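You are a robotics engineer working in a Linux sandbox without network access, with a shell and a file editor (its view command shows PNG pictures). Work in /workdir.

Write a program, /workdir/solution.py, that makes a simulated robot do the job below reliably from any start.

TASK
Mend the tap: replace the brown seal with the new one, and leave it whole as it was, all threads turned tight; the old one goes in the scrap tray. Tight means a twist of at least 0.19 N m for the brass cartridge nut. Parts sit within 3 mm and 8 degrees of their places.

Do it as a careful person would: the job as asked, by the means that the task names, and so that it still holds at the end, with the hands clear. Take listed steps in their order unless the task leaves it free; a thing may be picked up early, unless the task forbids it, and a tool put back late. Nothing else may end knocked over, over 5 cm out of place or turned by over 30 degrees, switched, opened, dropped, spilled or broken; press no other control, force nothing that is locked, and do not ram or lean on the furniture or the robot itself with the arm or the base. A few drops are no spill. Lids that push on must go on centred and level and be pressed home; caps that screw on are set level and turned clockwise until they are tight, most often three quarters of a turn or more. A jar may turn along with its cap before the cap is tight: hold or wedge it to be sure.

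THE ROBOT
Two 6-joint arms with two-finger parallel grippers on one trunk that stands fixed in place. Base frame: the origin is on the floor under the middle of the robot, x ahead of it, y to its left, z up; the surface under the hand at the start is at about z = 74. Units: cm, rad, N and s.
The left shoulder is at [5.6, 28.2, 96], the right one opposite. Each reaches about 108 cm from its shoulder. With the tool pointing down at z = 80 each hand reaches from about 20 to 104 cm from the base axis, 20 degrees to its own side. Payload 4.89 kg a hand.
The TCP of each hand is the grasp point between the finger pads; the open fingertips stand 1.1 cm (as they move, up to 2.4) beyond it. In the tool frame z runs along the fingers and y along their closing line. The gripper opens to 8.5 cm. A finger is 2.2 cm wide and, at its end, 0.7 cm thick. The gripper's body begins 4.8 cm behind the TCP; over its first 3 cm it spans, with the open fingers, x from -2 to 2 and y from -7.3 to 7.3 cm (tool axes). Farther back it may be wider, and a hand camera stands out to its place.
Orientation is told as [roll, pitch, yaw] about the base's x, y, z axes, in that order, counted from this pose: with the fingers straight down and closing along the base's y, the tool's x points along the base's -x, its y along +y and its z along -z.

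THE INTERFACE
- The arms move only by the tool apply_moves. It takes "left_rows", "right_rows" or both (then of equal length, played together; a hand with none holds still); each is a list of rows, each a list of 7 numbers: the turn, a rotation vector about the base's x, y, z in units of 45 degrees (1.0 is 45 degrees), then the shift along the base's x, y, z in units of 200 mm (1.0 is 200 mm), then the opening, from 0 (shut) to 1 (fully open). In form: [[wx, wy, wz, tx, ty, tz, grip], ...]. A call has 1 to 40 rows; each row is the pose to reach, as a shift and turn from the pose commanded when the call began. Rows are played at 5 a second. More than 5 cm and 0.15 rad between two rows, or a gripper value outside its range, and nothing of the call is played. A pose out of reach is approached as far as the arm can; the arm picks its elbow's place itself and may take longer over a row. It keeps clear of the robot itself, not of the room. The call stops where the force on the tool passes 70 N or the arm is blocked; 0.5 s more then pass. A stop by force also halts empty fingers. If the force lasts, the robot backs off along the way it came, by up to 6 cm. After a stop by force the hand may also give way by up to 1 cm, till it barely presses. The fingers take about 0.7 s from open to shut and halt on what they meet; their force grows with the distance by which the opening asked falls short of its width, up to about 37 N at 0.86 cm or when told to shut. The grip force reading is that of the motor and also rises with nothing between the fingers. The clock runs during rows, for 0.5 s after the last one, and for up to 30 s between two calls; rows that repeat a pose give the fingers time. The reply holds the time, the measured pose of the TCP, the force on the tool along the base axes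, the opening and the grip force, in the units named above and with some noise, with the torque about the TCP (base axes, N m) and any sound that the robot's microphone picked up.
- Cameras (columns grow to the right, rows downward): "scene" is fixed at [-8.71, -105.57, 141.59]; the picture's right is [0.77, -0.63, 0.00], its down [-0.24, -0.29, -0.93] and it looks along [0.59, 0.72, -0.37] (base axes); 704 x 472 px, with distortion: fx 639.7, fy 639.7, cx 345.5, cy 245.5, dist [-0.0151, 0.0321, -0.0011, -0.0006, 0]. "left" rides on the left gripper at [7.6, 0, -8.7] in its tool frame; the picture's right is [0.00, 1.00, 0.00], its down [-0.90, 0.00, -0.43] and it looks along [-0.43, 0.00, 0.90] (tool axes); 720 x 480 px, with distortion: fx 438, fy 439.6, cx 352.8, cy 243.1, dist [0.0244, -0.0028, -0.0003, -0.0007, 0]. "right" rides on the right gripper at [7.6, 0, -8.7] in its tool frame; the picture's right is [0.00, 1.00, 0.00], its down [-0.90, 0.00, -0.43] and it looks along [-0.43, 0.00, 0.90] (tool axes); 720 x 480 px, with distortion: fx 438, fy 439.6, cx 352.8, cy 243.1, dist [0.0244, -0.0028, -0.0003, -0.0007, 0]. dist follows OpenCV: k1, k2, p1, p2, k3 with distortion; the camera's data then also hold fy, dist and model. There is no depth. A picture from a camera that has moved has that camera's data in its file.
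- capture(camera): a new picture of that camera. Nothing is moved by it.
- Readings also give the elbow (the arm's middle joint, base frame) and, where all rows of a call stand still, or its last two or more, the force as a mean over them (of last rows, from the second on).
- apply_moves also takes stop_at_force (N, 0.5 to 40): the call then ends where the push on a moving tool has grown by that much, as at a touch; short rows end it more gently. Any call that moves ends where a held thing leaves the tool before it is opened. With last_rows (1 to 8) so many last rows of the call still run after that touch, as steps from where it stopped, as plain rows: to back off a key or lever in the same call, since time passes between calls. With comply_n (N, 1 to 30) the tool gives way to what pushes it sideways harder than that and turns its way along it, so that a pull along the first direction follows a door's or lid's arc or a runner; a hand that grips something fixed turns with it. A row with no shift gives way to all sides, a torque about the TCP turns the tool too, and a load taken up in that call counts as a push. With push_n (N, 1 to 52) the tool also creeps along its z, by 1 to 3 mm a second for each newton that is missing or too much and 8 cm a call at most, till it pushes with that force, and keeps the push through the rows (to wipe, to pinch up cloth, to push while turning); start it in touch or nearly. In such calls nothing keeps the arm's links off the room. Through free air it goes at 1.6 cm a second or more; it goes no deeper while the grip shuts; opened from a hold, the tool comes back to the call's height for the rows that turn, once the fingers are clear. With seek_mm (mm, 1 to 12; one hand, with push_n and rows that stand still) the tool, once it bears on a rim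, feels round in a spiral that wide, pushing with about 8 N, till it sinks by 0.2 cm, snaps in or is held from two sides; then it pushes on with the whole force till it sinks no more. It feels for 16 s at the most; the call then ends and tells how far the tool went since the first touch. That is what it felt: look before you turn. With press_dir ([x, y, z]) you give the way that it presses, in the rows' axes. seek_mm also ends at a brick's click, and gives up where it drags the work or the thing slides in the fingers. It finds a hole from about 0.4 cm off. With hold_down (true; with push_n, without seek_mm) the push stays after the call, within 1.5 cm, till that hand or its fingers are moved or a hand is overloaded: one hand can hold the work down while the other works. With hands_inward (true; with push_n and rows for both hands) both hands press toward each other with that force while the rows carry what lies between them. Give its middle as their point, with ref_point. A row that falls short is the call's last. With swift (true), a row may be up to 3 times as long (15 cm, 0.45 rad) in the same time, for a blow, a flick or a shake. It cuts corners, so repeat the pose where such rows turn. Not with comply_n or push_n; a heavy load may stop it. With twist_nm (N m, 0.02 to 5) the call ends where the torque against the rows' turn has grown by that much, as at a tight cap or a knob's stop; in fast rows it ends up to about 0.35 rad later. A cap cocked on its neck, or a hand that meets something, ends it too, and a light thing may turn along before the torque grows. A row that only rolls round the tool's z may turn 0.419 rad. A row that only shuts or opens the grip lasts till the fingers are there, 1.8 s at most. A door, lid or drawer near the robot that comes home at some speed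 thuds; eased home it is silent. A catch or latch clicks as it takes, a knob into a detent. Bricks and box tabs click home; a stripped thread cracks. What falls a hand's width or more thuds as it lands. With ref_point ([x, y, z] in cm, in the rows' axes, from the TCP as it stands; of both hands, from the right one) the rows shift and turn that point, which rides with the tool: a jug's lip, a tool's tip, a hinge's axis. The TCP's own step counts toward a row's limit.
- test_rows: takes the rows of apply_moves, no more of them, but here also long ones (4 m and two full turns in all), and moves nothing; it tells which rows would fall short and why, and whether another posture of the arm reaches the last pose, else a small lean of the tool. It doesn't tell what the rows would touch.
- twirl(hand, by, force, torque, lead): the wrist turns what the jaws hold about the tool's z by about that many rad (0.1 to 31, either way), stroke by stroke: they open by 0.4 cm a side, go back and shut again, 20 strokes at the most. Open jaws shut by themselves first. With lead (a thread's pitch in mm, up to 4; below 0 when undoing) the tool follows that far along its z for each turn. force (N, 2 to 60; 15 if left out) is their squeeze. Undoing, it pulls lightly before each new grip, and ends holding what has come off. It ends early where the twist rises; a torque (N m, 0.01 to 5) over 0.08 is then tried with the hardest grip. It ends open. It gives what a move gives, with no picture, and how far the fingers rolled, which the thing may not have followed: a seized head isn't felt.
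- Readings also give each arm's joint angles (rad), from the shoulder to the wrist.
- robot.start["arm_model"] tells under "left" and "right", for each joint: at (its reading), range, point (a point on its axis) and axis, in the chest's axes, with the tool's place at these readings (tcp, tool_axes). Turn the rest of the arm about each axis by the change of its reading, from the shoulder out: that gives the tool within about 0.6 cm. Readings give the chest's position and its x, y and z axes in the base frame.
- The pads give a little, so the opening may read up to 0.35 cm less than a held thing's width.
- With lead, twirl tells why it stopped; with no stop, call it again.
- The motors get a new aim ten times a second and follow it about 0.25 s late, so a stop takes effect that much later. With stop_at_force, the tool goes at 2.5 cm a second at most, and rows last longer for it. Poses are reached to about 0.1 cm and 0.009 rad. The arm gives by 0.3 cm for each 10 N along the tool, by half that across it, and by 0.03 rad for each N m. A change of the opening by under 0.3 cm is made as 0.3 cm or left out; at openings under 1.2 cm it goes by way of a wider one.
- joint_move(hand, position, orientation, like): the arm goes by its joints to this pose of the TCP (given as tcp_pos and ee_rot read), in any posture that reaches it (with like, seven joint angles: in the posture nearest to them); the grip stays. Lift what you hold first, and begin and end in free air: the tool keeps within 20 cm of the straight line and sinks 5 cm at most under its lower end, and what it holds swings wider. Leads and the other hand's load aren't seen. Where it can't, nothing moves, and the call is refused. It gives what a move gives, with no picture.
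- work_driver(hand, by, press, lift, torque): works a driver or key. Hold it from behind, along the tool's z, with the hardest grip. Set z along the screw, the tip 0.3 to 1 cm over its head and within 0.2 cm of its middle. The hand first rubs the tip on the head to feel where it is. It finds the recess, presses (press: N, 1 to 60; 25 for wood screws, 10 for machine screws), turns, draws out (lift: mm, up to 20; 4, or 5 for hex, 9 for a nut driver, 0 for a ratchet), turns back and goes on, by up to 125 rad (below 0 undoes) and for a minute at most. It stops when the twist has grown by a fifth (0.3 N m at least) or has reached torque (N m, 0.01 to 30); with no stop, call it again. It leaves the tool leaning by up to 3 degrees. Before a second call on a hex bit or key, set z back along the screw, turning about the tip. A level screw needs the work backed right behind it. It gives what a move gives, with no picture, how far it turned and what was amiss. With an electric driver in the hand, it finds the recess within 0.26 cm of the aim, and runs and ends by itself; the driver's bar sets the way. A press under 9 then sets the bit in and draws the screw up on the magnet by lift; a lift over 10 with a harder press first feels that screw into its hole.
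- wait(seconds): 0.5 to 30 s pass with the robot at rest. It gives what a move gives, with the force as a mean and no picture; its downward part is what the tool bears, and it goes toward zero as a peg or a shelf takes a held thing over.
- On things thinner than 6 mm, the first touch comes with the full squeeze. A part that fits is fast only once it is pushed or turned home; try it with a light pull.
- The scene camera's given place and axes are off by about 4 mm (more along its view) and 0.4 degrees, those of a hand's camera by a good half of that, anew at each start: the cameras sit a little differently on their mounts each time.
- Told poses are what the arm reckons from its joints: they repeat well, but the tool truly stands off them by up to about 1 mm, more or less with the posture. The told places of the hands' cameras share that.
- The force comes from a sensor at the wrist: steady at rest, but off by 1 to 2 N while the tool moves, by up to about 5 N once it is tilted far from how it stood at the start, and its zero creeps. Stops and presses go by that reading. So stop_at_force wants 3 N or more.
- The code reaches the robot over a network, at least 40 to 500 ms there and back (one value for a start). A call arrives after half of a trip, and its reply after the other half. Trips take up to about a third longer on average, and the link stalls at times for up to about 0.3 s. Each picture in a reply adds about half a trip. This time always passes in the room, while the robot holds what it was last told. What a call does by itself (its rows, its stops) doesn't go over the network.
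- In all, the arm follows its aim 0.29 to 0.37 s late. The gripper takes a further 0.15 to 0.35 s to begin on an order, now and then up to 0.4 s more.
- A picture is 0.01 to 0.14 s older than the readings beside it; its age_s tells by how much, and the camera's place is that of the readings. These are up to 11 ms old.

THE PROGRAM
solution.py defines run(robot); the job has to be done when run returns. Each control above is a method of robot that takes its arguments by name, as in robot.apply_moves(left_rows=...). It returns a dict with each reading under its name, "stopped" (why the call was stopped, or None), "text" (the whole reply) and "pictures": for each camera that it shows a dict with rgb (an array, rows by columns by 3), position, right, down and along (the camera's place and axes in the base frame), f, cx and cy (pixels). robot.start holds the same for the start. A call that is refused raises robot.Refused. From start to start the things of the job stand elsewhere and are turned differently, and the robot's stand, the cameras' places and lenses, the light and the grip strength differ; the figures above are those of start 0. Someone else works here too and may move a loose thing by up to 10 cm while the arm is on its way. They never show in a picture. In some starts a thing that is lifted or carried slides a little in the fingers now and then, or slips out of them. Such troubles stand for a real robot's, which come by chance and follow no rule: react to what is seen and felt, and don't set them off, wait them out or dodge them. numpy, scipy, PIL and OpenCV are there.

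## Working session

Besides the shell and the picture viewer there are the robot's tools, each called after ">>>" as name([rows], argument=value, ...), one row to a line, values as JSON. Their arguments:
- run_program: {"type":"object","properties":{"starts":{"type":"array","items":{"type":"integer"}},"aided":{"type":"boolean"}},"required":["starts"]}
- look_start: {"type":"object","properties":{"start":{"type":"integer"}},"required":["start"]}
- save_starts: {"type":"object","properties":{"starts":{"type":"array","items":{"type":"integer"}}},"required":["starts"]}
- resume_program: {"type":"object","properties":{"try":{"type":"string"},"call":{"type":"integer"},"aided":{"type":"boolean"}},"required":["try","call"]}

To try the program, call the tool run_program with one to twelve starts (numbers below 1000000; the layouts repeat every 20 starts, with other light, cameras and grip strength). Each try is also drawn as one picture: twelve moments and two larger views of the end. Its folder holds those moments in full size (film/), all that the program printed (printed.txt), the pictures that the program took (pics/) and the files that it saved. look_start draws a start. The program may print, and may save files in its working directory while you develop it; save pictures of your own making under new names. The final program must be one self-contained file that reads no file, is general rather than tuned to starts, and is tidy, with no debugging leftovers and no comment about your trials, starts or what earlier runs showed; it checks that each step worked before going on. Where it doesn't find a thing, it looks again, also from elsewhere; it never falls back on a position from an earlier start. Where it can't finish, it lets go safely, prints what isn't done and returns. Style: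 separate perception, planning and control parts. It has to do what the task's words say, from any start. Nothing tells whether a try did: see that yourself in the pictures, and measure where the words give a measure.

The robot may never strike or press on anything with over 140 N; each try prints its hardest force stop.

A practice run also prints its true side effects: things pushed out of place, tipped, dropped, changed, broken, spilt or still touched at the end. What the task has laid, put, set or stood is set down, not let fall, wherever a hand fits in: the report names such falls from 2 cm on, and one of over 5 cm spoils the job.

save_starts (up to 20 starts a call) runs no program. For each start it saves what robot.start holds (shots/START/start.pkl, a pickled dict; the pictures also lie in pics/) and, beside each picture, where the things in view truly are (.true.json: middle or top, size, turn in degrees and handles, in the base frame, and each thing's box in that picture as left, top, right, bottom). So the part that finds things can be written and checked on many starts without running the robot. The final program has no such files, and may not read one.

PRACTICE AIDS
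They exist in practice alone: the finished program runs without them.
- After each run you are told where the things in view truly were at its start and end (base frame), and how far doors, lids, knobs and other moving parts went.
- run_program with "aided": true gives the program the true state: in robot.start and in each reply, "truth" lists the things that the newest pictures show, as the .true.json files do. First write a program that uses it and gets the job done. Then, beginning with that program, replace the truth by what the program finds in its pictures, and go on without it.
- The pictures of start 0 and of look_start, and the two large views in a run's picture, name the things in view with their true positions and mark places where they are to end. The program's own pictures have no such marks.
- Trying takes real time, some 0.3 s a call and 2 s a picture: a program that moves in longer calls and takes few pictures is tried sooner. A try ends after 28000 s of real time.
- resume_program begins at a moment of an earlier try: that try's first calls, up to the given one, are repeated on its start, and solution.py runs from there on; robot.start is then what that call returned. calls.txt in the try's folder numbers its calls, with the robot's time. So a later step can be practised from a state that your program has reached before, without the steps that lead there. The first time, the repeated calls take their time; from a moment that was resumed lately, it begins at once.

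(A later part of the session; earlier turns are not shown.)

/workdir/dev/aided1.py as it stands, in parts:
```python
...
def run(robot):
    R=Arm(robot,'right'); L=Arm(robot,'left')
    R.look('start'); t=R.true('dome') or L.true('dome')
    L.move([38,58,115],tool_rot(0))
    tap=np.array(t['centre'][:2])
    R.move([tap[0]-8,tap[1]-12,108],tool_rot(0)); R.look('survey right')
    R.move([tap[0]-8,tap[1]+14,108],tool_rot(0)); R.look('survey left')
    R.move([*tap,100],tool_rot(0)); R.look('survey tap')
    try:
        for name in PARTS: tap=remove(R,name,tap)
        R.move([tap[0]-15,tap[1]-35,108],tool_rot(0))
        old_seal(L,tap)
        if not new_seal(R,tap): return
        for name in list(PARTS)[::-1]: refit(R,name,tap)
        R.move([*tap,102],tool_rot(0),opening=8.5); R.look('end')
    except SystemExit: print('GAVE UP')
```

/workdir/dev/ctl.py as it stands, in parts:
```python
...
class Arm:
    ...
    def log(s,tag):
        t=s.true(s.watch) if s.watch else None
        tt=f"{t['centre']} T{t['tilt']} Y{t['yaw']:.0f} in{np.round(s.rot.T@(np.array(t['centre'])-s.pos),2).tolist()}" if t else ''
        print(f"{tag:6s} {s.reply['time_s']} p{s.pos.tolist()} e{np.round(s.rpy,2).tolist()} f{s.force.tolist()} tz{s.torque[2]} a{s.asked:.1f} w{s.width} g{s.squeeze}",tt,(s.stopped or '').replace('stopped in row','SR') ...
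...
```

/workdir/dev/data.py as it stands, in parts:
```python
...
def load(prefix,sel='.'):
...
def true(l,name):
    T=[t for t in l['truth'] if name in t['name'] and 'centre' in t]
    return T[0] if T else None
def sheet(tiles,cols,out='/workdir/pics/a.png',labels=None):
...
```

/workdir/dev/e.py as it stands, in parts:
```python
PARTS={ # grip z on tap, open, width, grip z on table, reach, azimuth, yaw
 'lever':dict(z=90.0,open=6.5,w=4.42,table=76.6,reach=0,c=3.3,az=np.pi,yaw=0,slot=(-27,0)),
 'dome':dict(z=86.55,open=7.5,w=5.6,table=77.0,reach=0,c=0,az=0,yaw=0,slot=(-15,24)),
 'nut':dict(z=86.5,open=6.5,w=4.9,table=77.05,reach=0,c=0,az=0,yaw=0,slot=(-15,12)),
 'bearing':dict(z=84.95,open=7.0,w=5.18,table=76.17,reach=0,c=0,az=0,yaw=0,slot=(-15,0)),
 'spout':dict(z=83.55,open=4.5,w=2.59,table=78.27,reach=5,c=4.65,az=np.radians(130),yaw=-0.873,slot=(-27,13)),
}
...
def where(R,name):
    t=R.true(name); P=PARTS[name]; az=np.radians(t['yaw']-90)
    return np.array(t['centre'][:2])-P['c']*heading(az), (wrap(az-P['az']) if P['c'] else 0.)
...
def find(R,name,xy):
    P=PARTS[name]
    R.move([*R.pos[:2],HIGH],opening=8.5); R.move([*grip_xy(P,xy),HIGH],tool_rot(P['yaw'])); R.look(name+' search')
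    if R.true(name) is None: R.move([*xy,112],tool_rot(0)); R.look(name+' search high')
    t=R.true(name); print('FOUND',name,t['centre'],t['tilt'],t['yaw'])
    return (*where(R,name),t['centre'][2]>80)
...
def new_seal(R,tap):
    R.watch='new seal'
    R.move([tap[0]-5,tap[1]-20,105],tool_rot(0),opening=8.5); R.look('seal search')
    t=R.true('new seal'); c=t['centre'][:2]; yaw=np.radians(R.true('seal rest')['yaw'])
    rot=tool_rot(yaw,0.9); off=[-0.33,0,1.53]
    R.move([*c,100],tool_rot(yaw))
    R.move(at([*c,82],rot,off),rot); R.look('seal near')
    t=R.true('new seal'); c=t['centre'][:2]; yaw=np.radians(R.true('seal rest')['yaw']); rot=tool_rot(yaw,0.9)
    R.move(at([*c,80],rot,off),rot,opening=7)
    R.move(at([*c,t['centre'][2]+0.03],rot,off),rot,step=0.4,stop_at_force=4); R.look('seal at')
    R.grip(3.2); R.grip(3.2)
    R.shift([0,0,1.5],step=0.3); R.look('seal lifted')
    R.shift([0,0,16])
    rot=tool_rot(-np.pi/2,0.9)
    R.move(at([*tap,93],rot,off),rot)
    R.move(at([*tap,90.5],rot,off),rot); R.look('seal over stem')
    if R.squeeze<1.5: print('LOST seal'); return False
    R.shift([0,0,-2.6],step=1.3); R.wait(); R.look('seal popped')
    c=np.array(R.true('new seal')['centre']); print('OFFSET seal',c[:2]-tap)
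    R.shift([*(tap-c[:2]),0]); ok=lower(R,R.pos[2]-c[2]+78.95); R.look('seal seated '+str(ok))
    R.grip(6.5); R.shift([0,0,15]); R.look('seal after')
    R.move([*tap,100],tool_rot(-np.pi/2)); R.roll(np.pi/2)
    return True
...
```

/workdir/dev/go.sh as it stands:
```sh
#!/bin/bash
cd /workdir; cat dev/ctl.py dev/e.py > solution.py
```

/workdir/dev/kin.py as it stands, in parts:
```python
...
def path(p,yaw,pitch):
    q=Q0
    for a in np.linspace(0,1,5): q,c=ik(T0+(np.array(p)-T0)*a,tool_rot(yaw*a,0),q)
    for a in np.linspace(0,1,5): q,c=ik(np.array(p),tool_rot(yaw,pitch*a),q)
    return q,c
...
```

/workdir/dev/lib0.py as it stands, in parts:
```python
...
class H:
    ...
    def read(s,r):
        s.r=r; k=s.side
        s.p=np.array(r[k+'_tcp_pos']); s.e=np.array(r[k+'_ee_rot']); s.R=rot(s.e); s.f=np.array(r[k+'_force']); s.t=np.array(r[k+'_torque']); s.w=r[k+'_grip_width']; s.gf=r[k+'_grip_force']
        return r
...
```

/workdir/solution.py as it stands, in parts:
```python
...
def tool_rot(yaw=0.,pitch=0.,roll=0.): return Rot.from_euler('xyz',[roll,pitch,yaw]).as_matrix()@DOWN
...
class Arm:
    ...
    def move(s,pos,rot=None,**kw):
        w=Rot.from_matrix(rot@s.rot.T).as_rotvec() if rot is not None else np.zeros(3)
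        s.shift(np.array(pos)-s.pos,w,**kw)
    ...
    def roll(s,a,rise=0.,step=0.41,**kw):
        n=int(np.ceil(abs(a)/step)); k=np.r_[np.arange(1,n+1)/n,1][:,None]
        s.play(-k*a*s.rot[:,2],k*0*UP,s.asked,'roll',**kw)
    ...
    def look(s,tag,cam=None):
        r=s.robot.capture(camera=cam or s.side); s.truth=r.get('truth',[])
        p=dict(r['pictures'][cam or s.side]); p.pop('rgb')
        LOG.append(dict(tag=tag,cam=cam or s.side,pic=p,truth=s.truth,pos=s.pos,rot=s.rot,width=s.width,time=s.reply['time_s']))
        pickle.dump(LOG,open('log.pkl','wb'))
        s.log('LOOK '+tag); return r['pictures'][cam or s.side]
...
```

View /workdir/pics/a1.png

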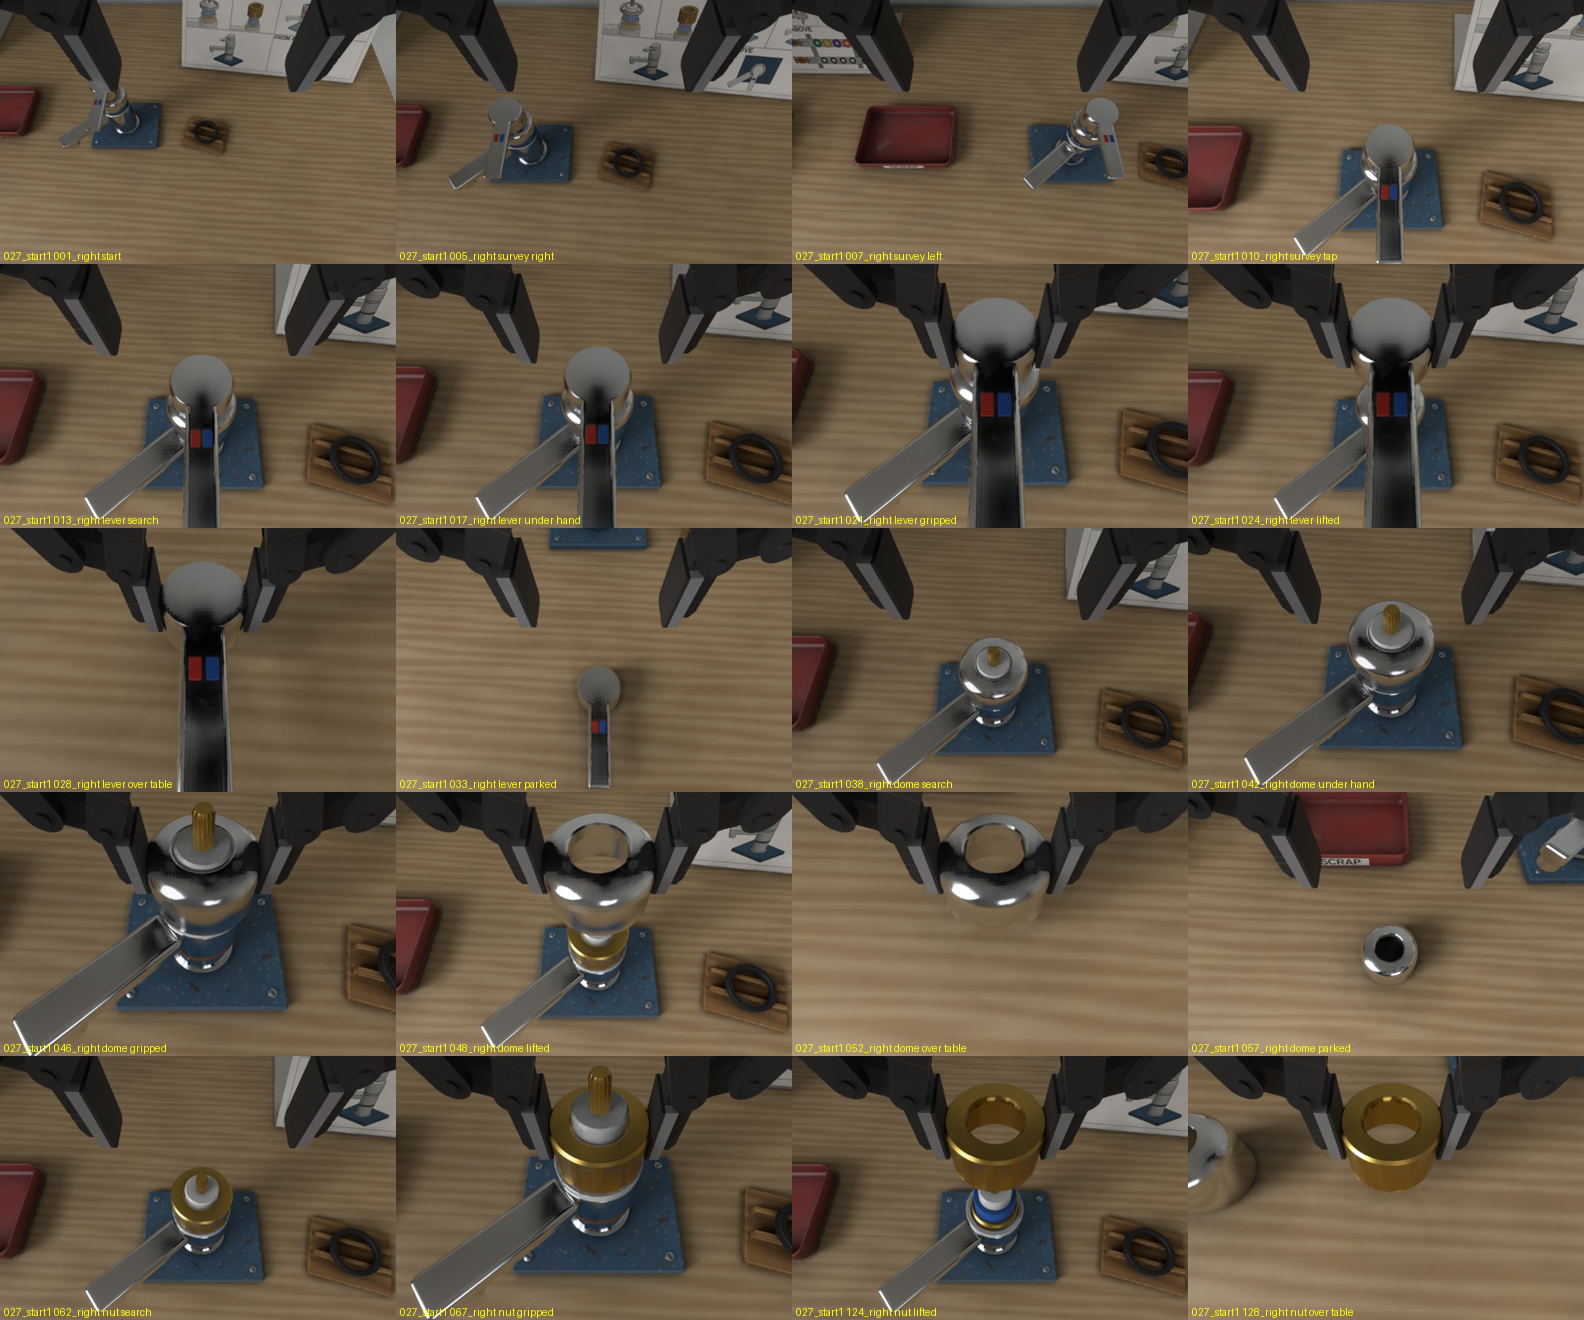

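View /workdir/pics/a2.png

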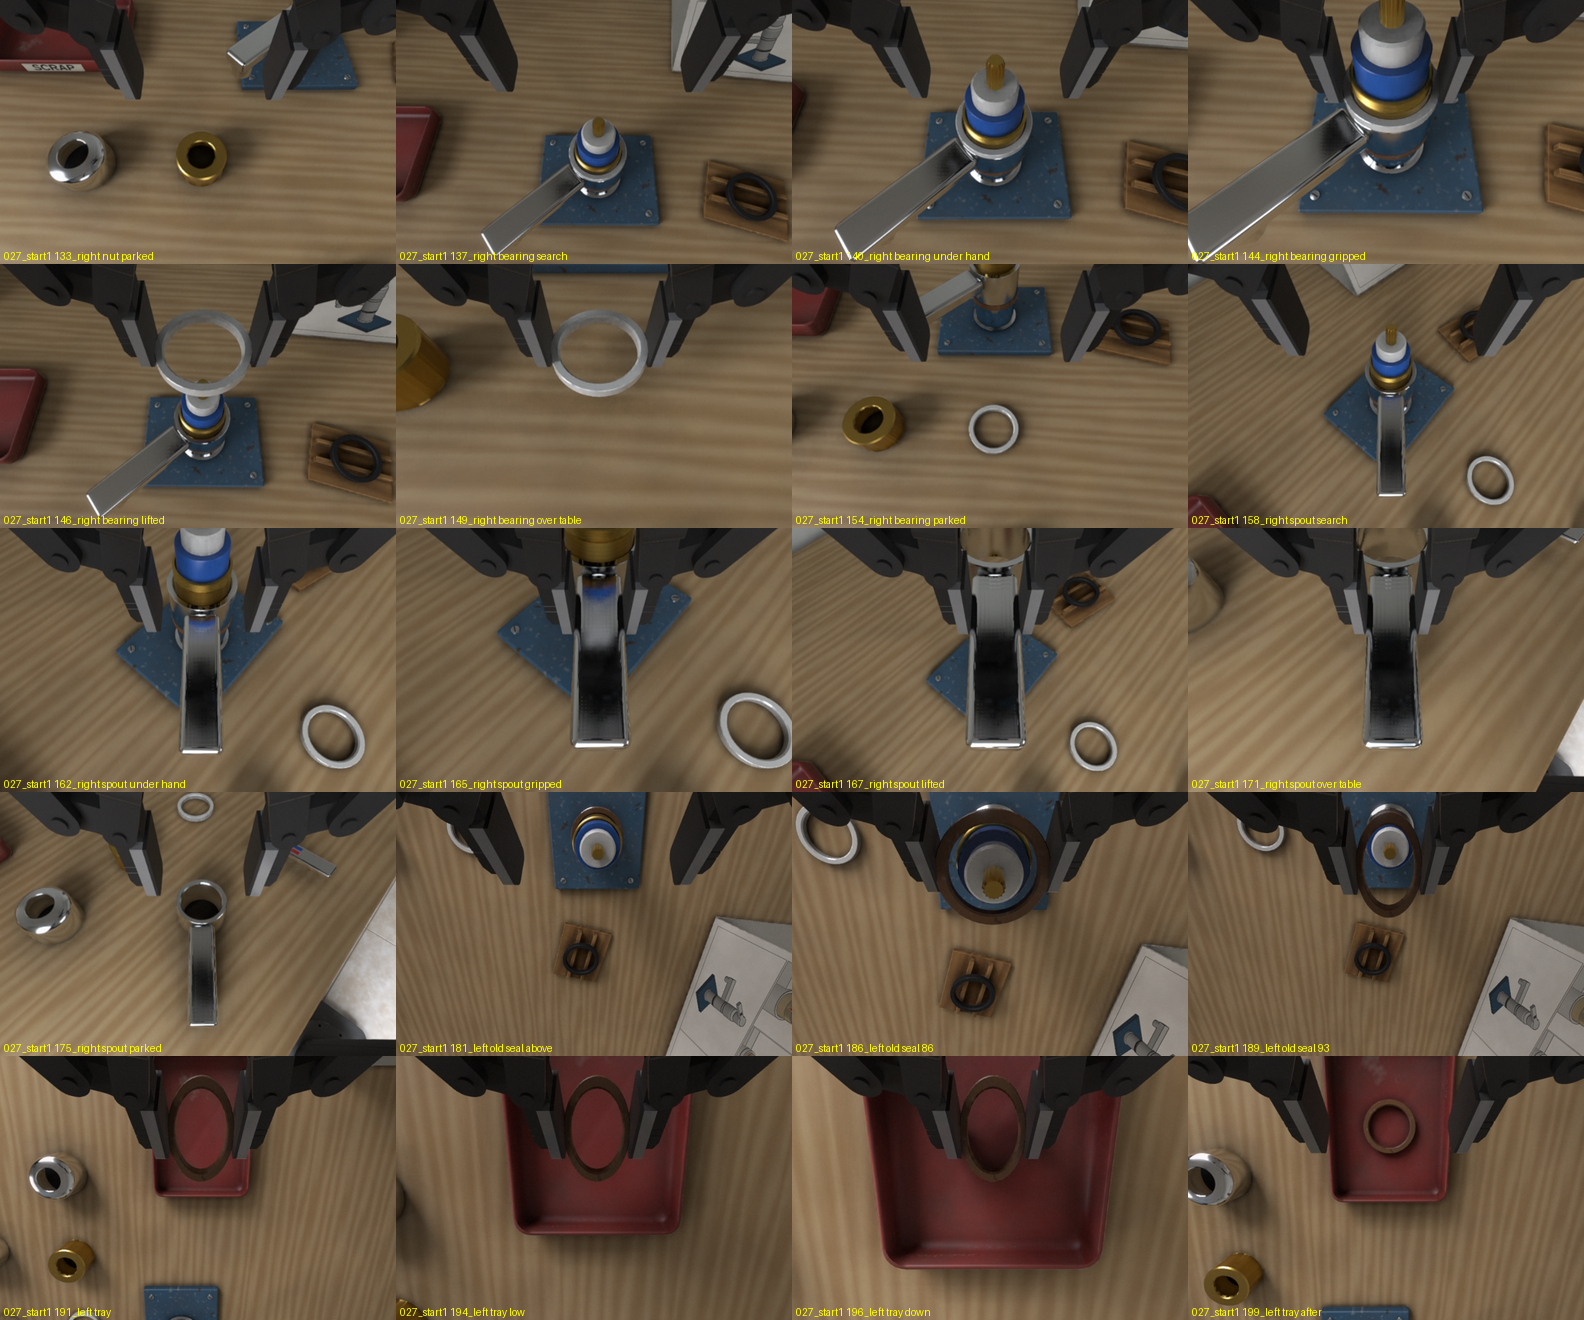

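```bash
cd /workdir; python - <<'E'
from PIL import Image
im=Image.open('/workdir/pics/a.png'); print(im.size)
w,h=im.size
im.crop((0,264*10,w,264*15)).save('/workdir/pics/a3.png')
E
```

```text
(1584, 5280)
```

View /workdir/pics/a3.png

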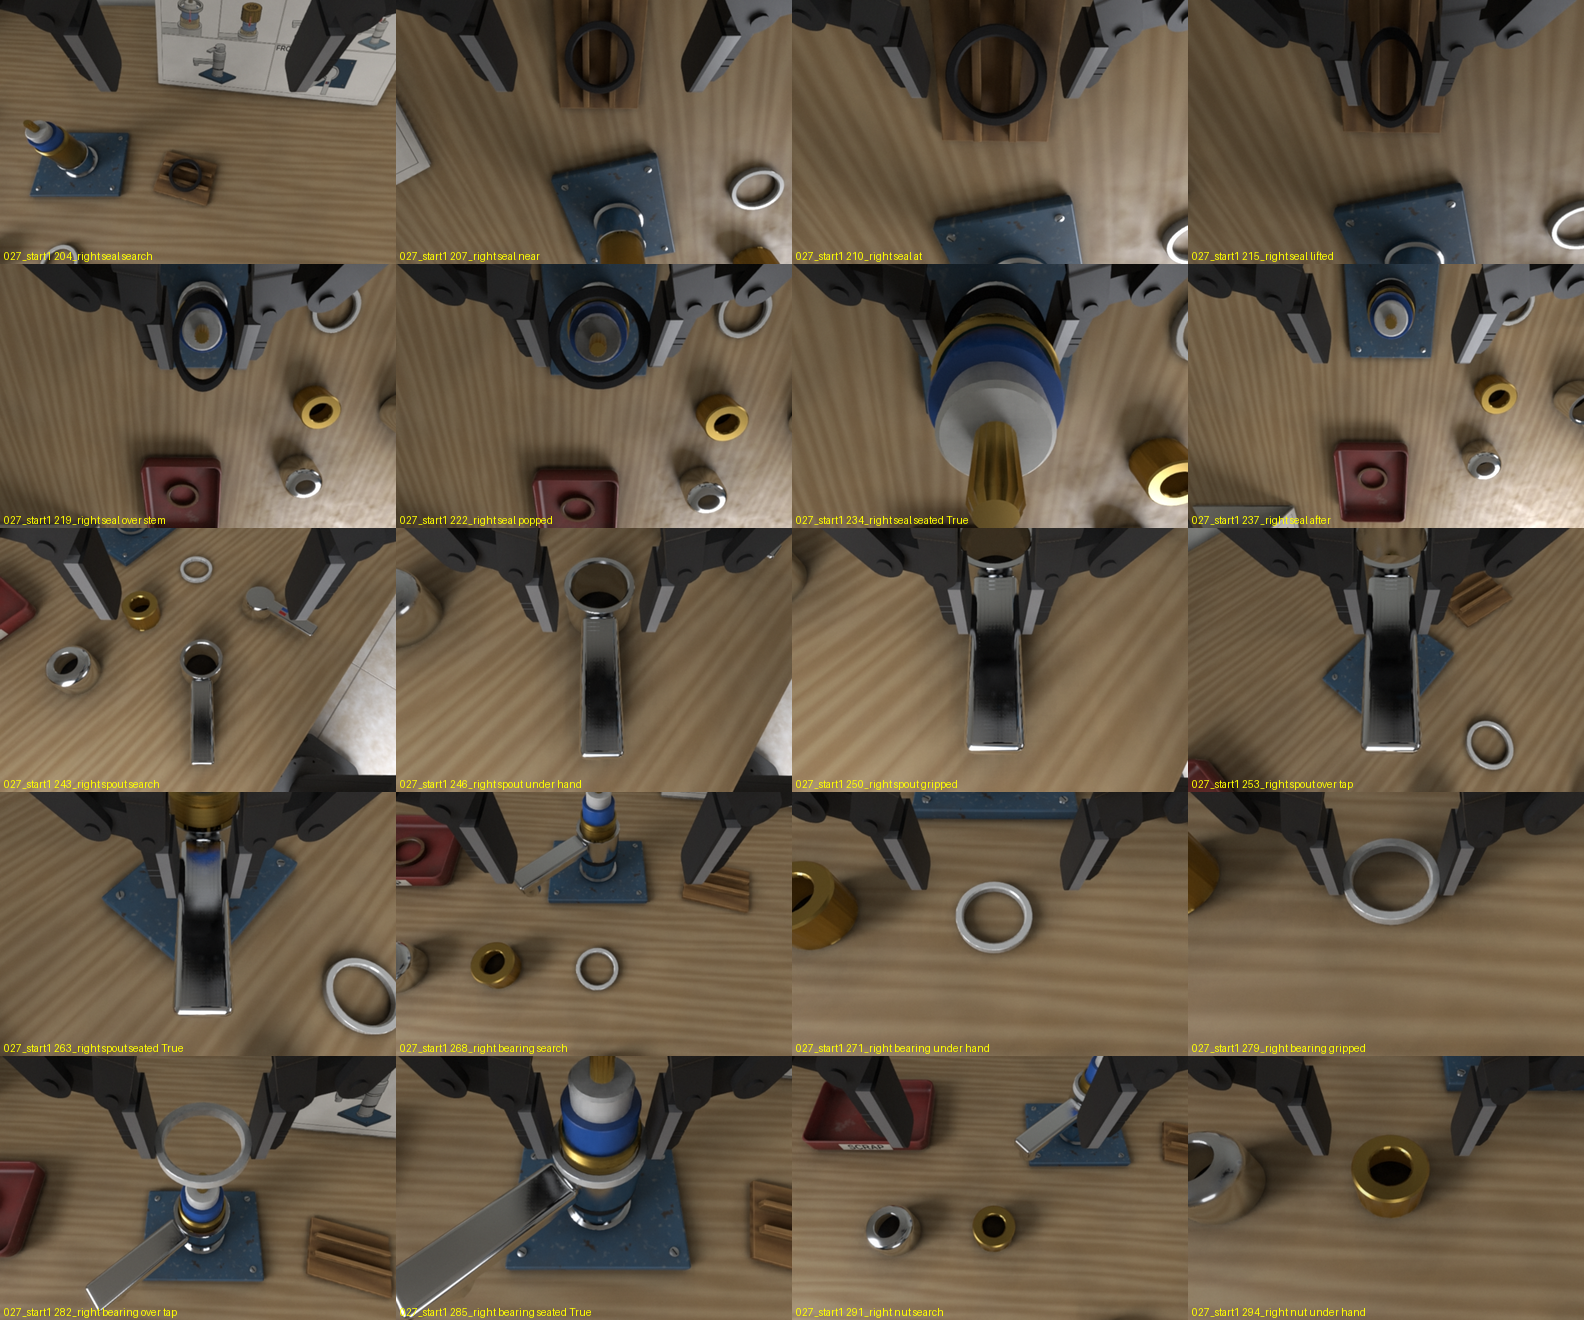

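```bash
cd /workdir; python - <<'E'
import sys; sys.path.insert(0,'dev')
from data import *
for l in load('027_start1','survey tap|spout search'):
    print(l['name'],l['pos'])
    for t in l['truth']: print('  ',{k:v for k,v in t.items() if k!='box'})
print(l['pic'].keys())
E
grep -h "OFFSET seal" runs/027*/printed.txt runs/023*/printed.txt
```

```text
027_start1 010_right survey tap [ 67.98  -6.07 100.  ]
   {'name': 'new seal', 'centre': [65.6, -23.4, 75.7], 'size': [5.3, 5.3, 0.7], 'yaw': -105.0, 'tilt': 0, 'foot_top_z': [75.4, 76.1]}
   {'name': 'chrome spout', 'centre': [65.0, -2.4, 81.0], 'size': [5.2, 14.4, 3.5], 'yaw': -140.0, 'tilt': 1, 'foot_top_z': [79.1, 82.9]}
   {'name': 'white bearing ring', 'centre': [68.0, -6.0, 83.2], 'size': [5.2, 5.2, 0.7], 'yaw': -90.0, 'tilt': 1, 'foot_top_z': [82.8, 83.6]}
   {'name': 'chrome dome', 'centre': [68.0, -6.0, 85.4], 'size': [5.6, 5.6, 3.6], 'yaw': -90.0, 'tilt': 0, 'foot_top_z': [83.5, 87.2]}
   {'name': 'tap lever', 'centre': [64.7, -6.0, 88.7], 'size': [4.4, 11.0, 2.6], 'yaw': -90.0, 'tilt': 0, 'foot_top_z': [87.5, 90.0]}
   {'name': 'brown seal', 'centre': [68.0, -6.0, 79.0], 'size': [5.3, 5.3, 0.7], 'yaw': -90.0, 'tilt': 1, 'foot_top_z': [78.6, 79.4]}
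   {'name': 'scrap tray', 'top': [71.0, 24.0, 74.4], 'size': [16.4, 11.4], 'yaw': -90.0}
   {'name': 'seal rest', 'centre': [65.6, -23.4, 74.7], 'size': [9.0, 7.0, 1.4], 'yaw': -105.0, 'tilt': 0, 'foot_top_z': [74.0, 75.4]}
   {'name': 'scrap tray', 'centre': [71.0, 24.0, 75.2], 'size': [17.0, 12.0, 2.4], 'yaw': -90.0, 'tilt': 0, 'foot_top_z': [74.0, 76.4]}
   {'name': 'flow meter', 'centre': [61.2, 57.5, 79.3], 'size': [2.5, 2.5, 7.0], 'yaw': -90.0, 'tilt': 0, 'foot_top_z': [75.8, 82.8]}
   {'name': 'flow meter', 'centre': [61.2, 50.9, 79.3], 'size': [2.5, 2.5, 7.0], 'yaw': -90.0, 'tilt': 0, 'foot_top_z': [75.8, 82.8]}
   {'name': 'tap leaflet', 'centre': [91.6, -39.4, 87.3], 'size': [42.0, 19.3, 26.5], 'yaw': -97.0, 'tilt': 0, 'foot_top_z': [74.0, 100.5]}
027_start1 158_right spout search [64.75 -2.07 94.97]
   {'name': 'new seal', 'centre': [65.6, -23.4, 75.7], 'size': [5.3, 5.3, 0.7], 'yaw': -105.0, 'tilt': 0, 'foot_top_z': [75.4, 76.1]}
   {'name': 'chrome spout', 'centre': [65.0, -2.4, 81.0], 'size': [5.2, 14.4, 3.5], 'yaw': -140.0, 'tilt': 1, 'foot_top_z': [79.1, 82.9]}
   {'name': 'white bearing ring', 'centre': [53.1, -5.9, 74.3], 'size': [5.2, 5.2, 0.7], 'yaw': -91.0, 'tilt': 0, 'foot_top_z': [74.0, 74.7]}
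   {'name': 'chrome dome', 'centre': [53.0, 18.0, 75.8], 'size': [5.6, 5.6, 3.6], 'yaw': -90.0, 'tilt': 0, 'foot_top_z': [74.0, 77.6]}
   {'name': 'blue cartridge', 'centre': [68.0, -6.0, 86.0], 'size': [3.5, 3.5, 6.4], 'yaw': -90.0, 'tilt': 0, 'foot_top_z': [82.8, 89.2]}
   {'name': 'tap lever', 'centre': [37.8, -6.1, 75.3], 'size': [4.4, 11.0, 2.6], 'yaw': -90.0, 'tilt': 0, 'foot_top_z': [74.0, 76.6]}
   {'name': 'brown seal', 'centre': [68.0, -6.0, 79.0], 'size': [5.3, 5.3, 0.7], 'yaw': -90.0, 'tilt': 1, 'foot_top_z': [78.6, 79.4]}
   {'name': 'scrap tray', 'top': [71.0, 24.0, 74.4], 'size': [16.4, 11.4], 'yaw': -90.0}
   {'name': 'seal rest', 'centre': [65.6, -23.4, 74.7], 'size': [9.0, 7.0, 1.4], 'yaw': -105.0, 'tilt': 0, 'foot_top_z': [74.0, 75.4]}
   {'name': 'scrap tray', 'centre': [71.0, 24.0, 75.2], 'size': [17.0, 12.0, 2.4], 'yaw': -90.0, 'tilt': 0, 'foot_top_z': [74.0, 76.4]}
   {'name': 'flow meter', 'centre': [61.2, 57.5, 79.3], 'size': [2.5, 2.5, 7.0], 'yaw': -90.0, 'tilt': 0, 'foot_top_z': [75.8, 82.8]}
   {'name': 'flow meter', 'centre': [61.2, 50.9, 79.3], 'size': [2.5, 2.5, 7.0], 'yaw': -90.0, 'tilt': 0, 'foot_top_z': [75.8, 82.8]}
027_start1 243_right spout search [37.73 10.82 95.01]
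   {'name': 'new seal', 'centre': [68.0, -6.0, 78.9], 'size': [5.3, 5.3, 0.7], 'yaw': -92.0, 'tilt': 0, 'foot_top_z': [78.6, 79.3]}
   {'name': 'chrome spout', 'centre': [38.1, 10.6, 75.7], 'size': [5.2, 14.4, 3.5], 'yaw': -140.0, 'tilt': 1, 'foot_top_z': [73.8, 77.6]}
   {'name': 'white bearing ring', 'centre': [53.1, -5.9, 74.3], 'size': [5.2, 5.2, 0.7], 'yaw': -91.0, 'tilt': 0, 'foot_top_z': [74.0, 74.7]}
   {'name': 'chrome dome', 'centre': [53.0, 18.0, 75.8], 'size': [5.6, 5.6, 3.6], 'yaw': -90.0, 'tilt': 0, 'foot_top_z': [74.0, 77.6]}
   {'name': 'brass cartridge nut', 'centre': [53.1, 6.1, 75.5], 'size': [4.9, 4.9, 3.0], 'yaw': -36.0, 'tilt': 0, 'foot_top_z': [74.0, 77.0]}
   {'name': 'tap lever', 'centre': [37.8, -6.1, 75.3], 'size': [4.4, 11.0, 2.6], 'yaw': -90.0, 'tilt': 0, 'foot_top_z': [74.0, 76.6]}
   {'name': 'brown seal', 'centre': [71.1, 23.1, 74.7], 'size': [5.3, 5.3, 0.7], 'yaw': -90.0, 'tilt': 0, 'foot_top_z': [74.4, 75.1]}
   {'name': 'scrap tray', 'top': [71.0, 24.0, 74.4], 'size': [16.4, 11.4], 'yaw': -90.0}
   {'name': 'scrap tray', 'centre': [71.0, 24.0, 75.2], 'size': [17.0, 12.0, 2.4], 'yaw': -90.0, 'tilt': 0, 'foot_top_z': [74.0, 76.4]}
dict_keys(['position', 'right', 'down', 'along', 'f', 'cx', 'cy', 'fy', 'dist', 'model', 'age_s', 'rgb'])
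OFFSET seal [-0.01 -0.15]
OFFSET seal [-0.02 -0.25]
OFFSET seal [ 0.08 -0.1 ]
OFFSET seal [ 0.02 -0.13]
OFFSET seal [-0.02 -0.16]
OFFSET seal [ 0.01 -0.15]
OFFSET seal [ 0.07 -0.12]
OFFSET seal [ 0.04 -0.12]
```

>>> save_starts(starts=[120,221,322,423,524,625,726,827,928,1029,1130,1231,1332,1433,1534,1635,1736,1837,1938,2039])

```text
shots/120: start.pkl, pics/000_scene.true.json, pics/000_right.true.json, pics/000_left.true.json
shots/221: start.pkl, pics/000_scene.true.json, pics/000_right.true.json, pics/000_left.true.json
shots/322: start.pkl, pics/000_scene.true.json, pics/000_right.true.json, pics/000_left.true.json
shots/423: start.pkl, pics/000_scene.true.json, pics/000_right.true.json, pics/000_left.true.json
shots/524: start.pkl, pics/000_scene.true.json, pics/000_right.true.json, pics/000_left.true.json
shots/625: start.pkl, pics/000_scene.true.json, pics/000_right.true.json, pics/000_left.true.json
shots/726: start.pkl, pics/000_scene.true.json, pics/000_right.true.json, pics/000_left.true.json
shots/827: start.pkl, pics/000_scene.true.json, pics/000_right.true.json, pics/000_left.true.json
shots/928: start.pkl, pics/000_scene.true.json, pics/000_right.true.json, pics/000_left.true.json
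shots/1029: start.pkl, pics/000_scene.true.json, pics/000_right.true.json, pics/000_left.true.json
shots/1130: start.pkl, pics/000_scene.true.json, pics/000_right.true.json, pics/000_left.true.json
shots/1231: start.pkl, pics/000_scene.true.json, pics/000_right.true.json, pics/000_left.true.json
shots/1332: start.pkl, pics/000_scene.true.json, pics/000_right.true.json, pics/000_left.true.json
shots/1433: start.pkl, pics/000_scene.true.json, pics/000_right.true.json, pics/000_left.true.json
shots/1534: start.pkl, pics/000_scene.true.json, pics/000_right.true.json, pics/000_left.true.json
shots/1635: start.pkl, pics/000_scene.true.json, pics/000_right.true.json, pics/000_left.true.json
shots/1736: start.pkl, pics/000_scene.true.json, pics/000_right.true.json, pics/000_left.true.json
shots/1837: start.pkl, pics/000_scene.true.json, pics/000_right.true.json, pics/000_left.true.json
shots/1938: start.pkl, pics/000_scene.true.json, pics/000_right.true.json, pics/000_left.true.json
shots/2039: start.pkl, pics/000_scene.true.json, pics/000_right.true.json, pics/000_left.true.json
```

```bash
cd /workdir; cat > dev/t.py <<'E'
import sys,os,pickle,json; sys.path.insert(0,'dev')
from data import *
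import cv2
tiles=[];labels=[]
for s in sorted(map(int,os.listdir('shots'))):
    st=pickle.load(open(f'shots/{s}/start.pkl','rb'))
    T=[t for k in('right','left','scene') for t in json.load(open(f'shots/{s}/pics/000_{k}.true.json'))['things']]
    tap=[t for t in T if t['name']=='chrome dome'][0]['centre']
    out=f'{s:5d} tap {tap} R{np.round(st["right_tcp_pos"]).tolist()} '
    for k in('right','left'):
        rgb=st['pictures'][k]['rgb']
        L=np.log(cv2.GaussianBlur(rgb.astype('f4'),(0,0),1.2)+4); a=L[...,0]-L[...,2]; b=L[...,1]-(L[...,0]+L[...,2])/2; v=L.mean(2)
        m=(a>0.2)&(a<0.9)&(b>-0.03)&(b<0.12); m[300:]=0
        f=(slice(440,470),slice(120,170))
        out+=f'| wood a{np.median(a[m]):.2f} b{np.median(b[m]):.3f} v{np.exp(np.median(v[m])):.0f} fing a{np.median(a[f]):.2f} b{np.median(b[f]):.2f} v{np.exp(np.median(v[f])):.0f}'
    print(out)
    if s>100: tiles.append(cv2.resize(st['pictures']['right']['rgb'][::-1,::-1],(360,240),interpolation=cv2.INTER_AREA)); labels.append(str(s))
sheet(tiles,4,labels=labels)
E
python dev/t.py
```

```text
    0 tap [68.0, 4.0, 85.4] R[54.0, -15.0, 111.0] | wood a0.53 b0.050 v104 fing a0.13 b-0.01 v43| wood a0.55 b0.056 v115 fing a0.12 b-0.01 v59
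    1 tap [68.0, -6.0, 85.4] R[51.0, -23.0, 114.0] | wood a0.45 b0.058 v101 fing a0.03 b-0.00 v40| wood a0.48 b0.048 v103 fing a0.05 b-0.02 v44
    2 tap [68.0, -1.0, 85.4] R[51.0, -24.0, 111.0] | wood a0.54 b0.060 v112 fing a0.11 b0.01 v44| wood a0.54 b0.058 v116 fing a0.14 b-0.00 v42
    3 tap [63.0, -1.0, 85.4] R[53.0, -19.0, 110.0] | wood a0.38 b0.033 v103 fing a-0.05 b-0.03 v43| wood a0.34 b0.032 v109 fing a-0.07 b-0.02 v50
    4 tap [68.0, -6.0, 85.4] R[56.0, -32.0, 115.0] | wood a0.37 b0.039 v128 fing a-0.05 b-0.02 v44| wood a0.38 b0.027 v137 fing a-0.04 b-0.03 v50
    5 tap [68.0, -6.0, 85.4] R[59.0, -25.0, 110.0] | wood a0.37 b0.038 v105 fing a-0.08 b-0.02 v35| wood a0.42 b0.047 v105 fing a-0.02 b-0.01 v42
    6 tap [73.0, -11.0, 85.4] R[61.0, -36.0, 116.0] | wood a0.50 b0.057 v137 fing a0.08 b-0.01 v57| wood a0.42 b0.053 v146 fing a-0.01 b-0.02 v64
    7 tap [68.0, 9.0, 85.4] R[53.0, -17.0, 118.0] | wood a0.48 b0.064 v111 fing a0.04 b0.01 v47| wood a0.47 b0.055 v126 fing a0.06 b-0.01 v58
    8 tap [68.0, 9.0, 85.4] R[53.0, -17.0, 114.0] | wood a0.41 b0.041 v117 fing a-0.03 b-0.02 v51| wood a0.40 b0.043 v102 fing a-0.03 b-0.02 v48
    9 tap [63.0, -1.0, 85.4] R[62.0, -29.0, 108.0] | wood a0.34 b0.045 v151 fing a0.01 b-0.00 v38| wood a0.34 b0.037 v139 fing a0.02 b-0.01 v45
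   10 tap [63.0, 4.0, 85.4] R[52.0, -21.0, 116.0] | wood a0.38 b0.032 v137 fing a-0.04 b-0.02 v62| wood a0.39 b0.036 v141 fing a-0.04 b-0.03 v63
   11 tap [63.0, -1.0, 85.4] R[51.0, -24.0, 111.0] | wood a0.55 b0.055 v100 fing a0.14 b-0.01 v36| wood a0.49 b0.065 v102 fing a0.05 b0.01 v47
   12 tap [73.0, -6.0, 85.4] R[52.0, -21.0, 116.0] | wood a0.52 b0.045 v120 fing a0.12 b-0.02 v43| wood a0.54 b0.039 v125 fing a0.13 b-0.03 v51
   13 tap [68.0, -1.0, 85.4] R[53.0, -18.0, 117.0] | wood a0.43 b0.053 v122 fing a0.02 b-0.01 v47| wood a0.37 b0.056 v124 fing a0.37 b0.06 v78
   14 tap [68.0, -6.0, 85.4] R[50.0, -25.0, 118.0] | wood a0.40 b0.058 v123 fing a-0.04 b0.00 v52| wood a0.42 b0.053 v102 fing a-0.01 b-0.01 v44
   15 tap [73.0, -6.0, 85.4] R[57.0, -29.0, 112.0] | wood a0.55 b0.050 v114 fing a0.13 b-0.01 v50| wood a0.54 b0.039 v119 fing a0.12 b-0.02 v55
   16 tap [63.0, -6.0, 85.4] R[58.0, -34.0, 113.0] | wood a0.46 b0.057 v113 fing a0.03 b0.01 v38| wood a0.38 b0.070 v107 fing a-0.07 b0.01 v38
   17 tap [68.0, -1.0, 85.4] R[52.0, -21.0, 113.0] | wood a0.54 b0.040 v104 fing a0.09 b-0.03 v31| wood a0.62 b0.042 v123 fing a0.19 b-0.03 v55
   18 tap [73.0, -1.0, 85.4] R[56.0, -24.0, 112.0] | wood a0.64 b0.031 v110 fing a0.19 b-0.03 v36| wood a0.48 b0.044 v90 fing a0.07 b-0.01 v42
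   19 tap [73.0, 4.0, 85.4] R[53.0, -19.0, 111.0] | wood a0.40 b0.047 v112 fing a0.03 b-0.01 v39| wood a0.41 b0.049 v182 fing a0.05 b-0.02 v51
  120 tap [68.0, 4.0, 85.4] R[52.0, -20.0, 108.0] | wood a0.46 b0.042 v131 fing a0.07 b-0.01 v45| wood a0.47 b0.039 v118 fing a0.08 b-0.01 v47
  221 tap [68.0, -6.0, 85.4] R[52.0, -20.0, 113.0] | wood a0.58 b0.032 v169 fing a0.18 b-0.07 v40| wood a0.50 b0.045 v186 fing a0.09 b-0.02 v81
  322 tap [68.0, -1.0, 85.4] R[57.0, -30.0, 110.0] | wood a0.44 b0.053 v130 fing a0.06 b-0.00 v40| wood a0.36 b0.059 v116 fing a-0.07 b0.01 v39
  423 tap [63.0, -1.0, 85.4] R[52.0, -20.0, 112.0] | wood a0.54 b0.050 v101 fing a0.11 b-0.01 v36| wood a0.49 b0.058 v127 fing a0.07 b0.00 v58
  524 tap [68.0, -6.0, 85.4] R[61.0, -25.0, 109.0] | wood a0.48 b0.018 v104 fing a0.05 b-0.05 v40| wood a0.38 b0.035 v105 fing a-0.06 b-0.03 v44
  625 tap [68.0, -6.0, 85.4] R[50.0, -26.0, 115.0] | wood a0.45 b0.054 v80 fing a0.05 b-0.01 v27| wood a0.63 b0.059 v96 fing a0.24 b0.01 v37
  726 tap [73.0, -11.0, 85.4] R[49.0, -27.0, 115.0] | wood a0.56 b0.038 v99 fing a0.15 b-0.01 v35| wood a0.56 b0.046 v95 fing a0.12 b-0.02 v37
  827 tap [68.0, 9.0, 85.4] R[64.0, -17.0, 108.0] | wood a0.48 b0.073 v134 fing a0.06 b0.01 v59| wood a0.59 b0.054 v131 fing a0.17 b-0.01 v59
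  928 tap [68.0, 9.0, 85.4] R[65.0, -24.0, 110.0] | wood a0.35 b0.031 v130 fing a-0.08 b-0.03 v43| wood a0.40 b0.027 v131 fing a0.02 b-0.03 v51
 1029 tap [63.0, -1.0, 85.4] R[62.0, -28.0, 111.0] | wood a0.58 b0.065 v119 fing a0.12 b0.00 v50| wood a0.56 b0.082 v139 fing a-0.00 b0.00 v36
 1130 tap [63.0, 4.0, 85.4] R[52.0, -20.0, 116.0] | wood a0.48 b0.026 v100 fing a0.06 b-0.04 v32| wood a0.29 b0.042 v121 fing a-0.15 b-0.02 v42
 1231 tap [63.0, -1.0, 85.4] R[53.0, -17.0, 112.0] | wood a0.42 b0.051 v108 fing a-0.02 b-0.01 v39| wood a0.41 b0.045 v142 fing a-0.00 b-0.01 v52
 1332 tap [73.0, -6.0, 85.4] R[55.0, -25.0, 110.0] | wood a0.38 b0.033 v103 fing a-0.03 b-0.02 v39| wood a0.36 b0.033 v112 fing a-0.08 b-0.03 v43
 1433 tap [68.0, -1.0, 85.4] R[53.0, -18.0, 114.0] | wood a0.39 b0.035 v103 fing a-0.03 b-0.02 v38| wood a0.32 b0.025 v106 fing a-0.10 b-0.03 v43
 1534 tap [68.0, -6.0, 85.4] R[51.0, -23.0, 118.0] | wood a0.40 b0.040 v127 fing a-0.02 b-0.03 v48| wood a0.47 b0.042 v137 fing a0.06 b-0.02 v55
 1635 tap [73.0, -6.0, 85.4] R[64.0, -36.0, 111.0] | wood a0.56 b0.050 v75 fing a0.13 b-0.00 v32| wood a0.55 b0.038 v104 fing a0.14 b-0.02 v50
 1736 tap [63.0, -6.0, 85.4] R[57.0, -30.0, 108.0] | wood a0.50 b0.044 v107 fing a0.14 b-0.01 v32| wood a0.48 b0.065 v105 fing a0.09 b0.01 v32
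 1837 tap [68.0, -1.0, 85.4] R[53.0, -19.0, 115.0] | wood a0.30 b0.045 v144 fing a-0.13 b-0.01 v61| wood a0.27 b0.039 v129 fing a-0.16 b-0.02 v57
 1938 tap [73.0, -1.0, 85.4] R[53.0, -18.0, 110.0] | wood a0.50 b0.040 v116 fing a0.10 b-0.02 v39| wood a0.50 b0.039 v115 fing a0.10 b-0.02 v39
 2039 tap [73.0, 4.0, 85.4] R[58.0, -24.0, 110.0] | wood a0.58 b0.050 v88 fing a0.22 b-0.01 v35| wood a0.61 b0.065 v103 fing a0.23 b-0.01 v38
(1200, 1440, 3)
```

View /workdir/pics/a.png

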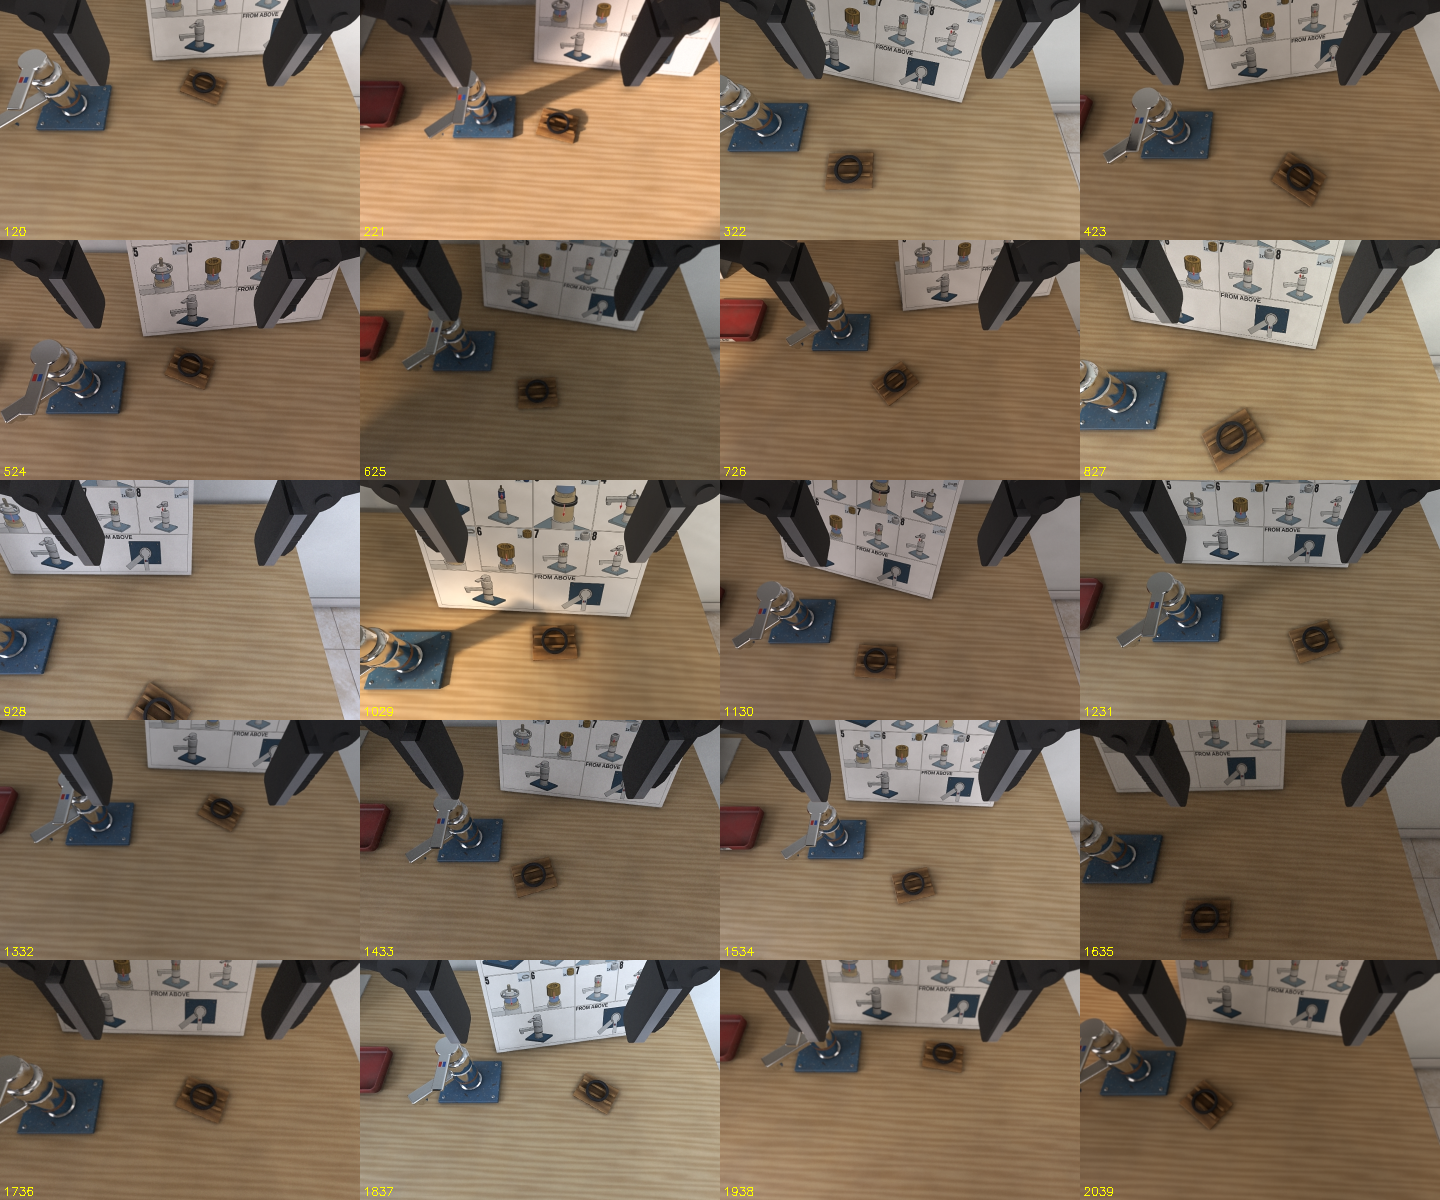

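```bash
cd /workdir; python - <<'E'
s=open('dev/aided1.py').read()
s=s.replace("slot=(-27,0)","slot=(-24,-2)").replace("slot=(-15,24)","slot=(-14,27)").replace("slot=(-15,12)","slot=(-25,12)").replace("slot=(-15,0)","slot=(-13,-1)").replace("slot=(-27,13)","slot=(-12,11)")
s=s.replace("z=83.55,open=4.5,w=2.59,table=78.27","z=82.5,open=4.5,w=2.59,table=77.22")
s=s.replace("""    t=R.true(name); print('FOUND'""","""    t=R.true(name); c=where(R,name)[0]
    R.move([*c,max(t['foot_top_z'][1]+7,93 if t['centre'][2]>80 else 0)],tool_rot(P['yaw'])); R.look(name+' std')
    if name=='lever' and t['centre'][2]>80:
        for a in (np.pi/2,-np.pi/2):
            R.roll(a-R.rpy[2]); R.look(name+' std turned')
        R.roll(-R.rpy[2])
    t=R.true(name); print('FOUND'""")
s=s.replace("""    R.move([*c,100],tool_rot(yaw))
""","""    R.move([*c,100],tool_rot(yaw)); R.move([*c,90],tool_rot(yaw)); R.look('seal high'); R.move([*c,83],tool_rot(yaw)); R.look('seal std')
""")
s=s.replace("R.move([*tap,102],tool_rot(0),opening=8.5); R.look('end')","R.move([*tap,102],tool_rot(0),opening=8.5); R.look('end'); R.move([*tap,97],tool_rot(0)); R.look('end std')")
s="_f=open('log.txt','w')\ndef print(*a): _f.write(' '.join(map(str,a))+'\\n'); _f.flush()\n"+s
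open('dev/e.py','w').write(s)
E
cat dev/go.sh; sh dev/go.sh; wc solution.py
```

```text
#!/bin/bash
cd /workdir; cat dev/ctl.py dev/e.py > solution.py
  217   698 12064 solution.py
```

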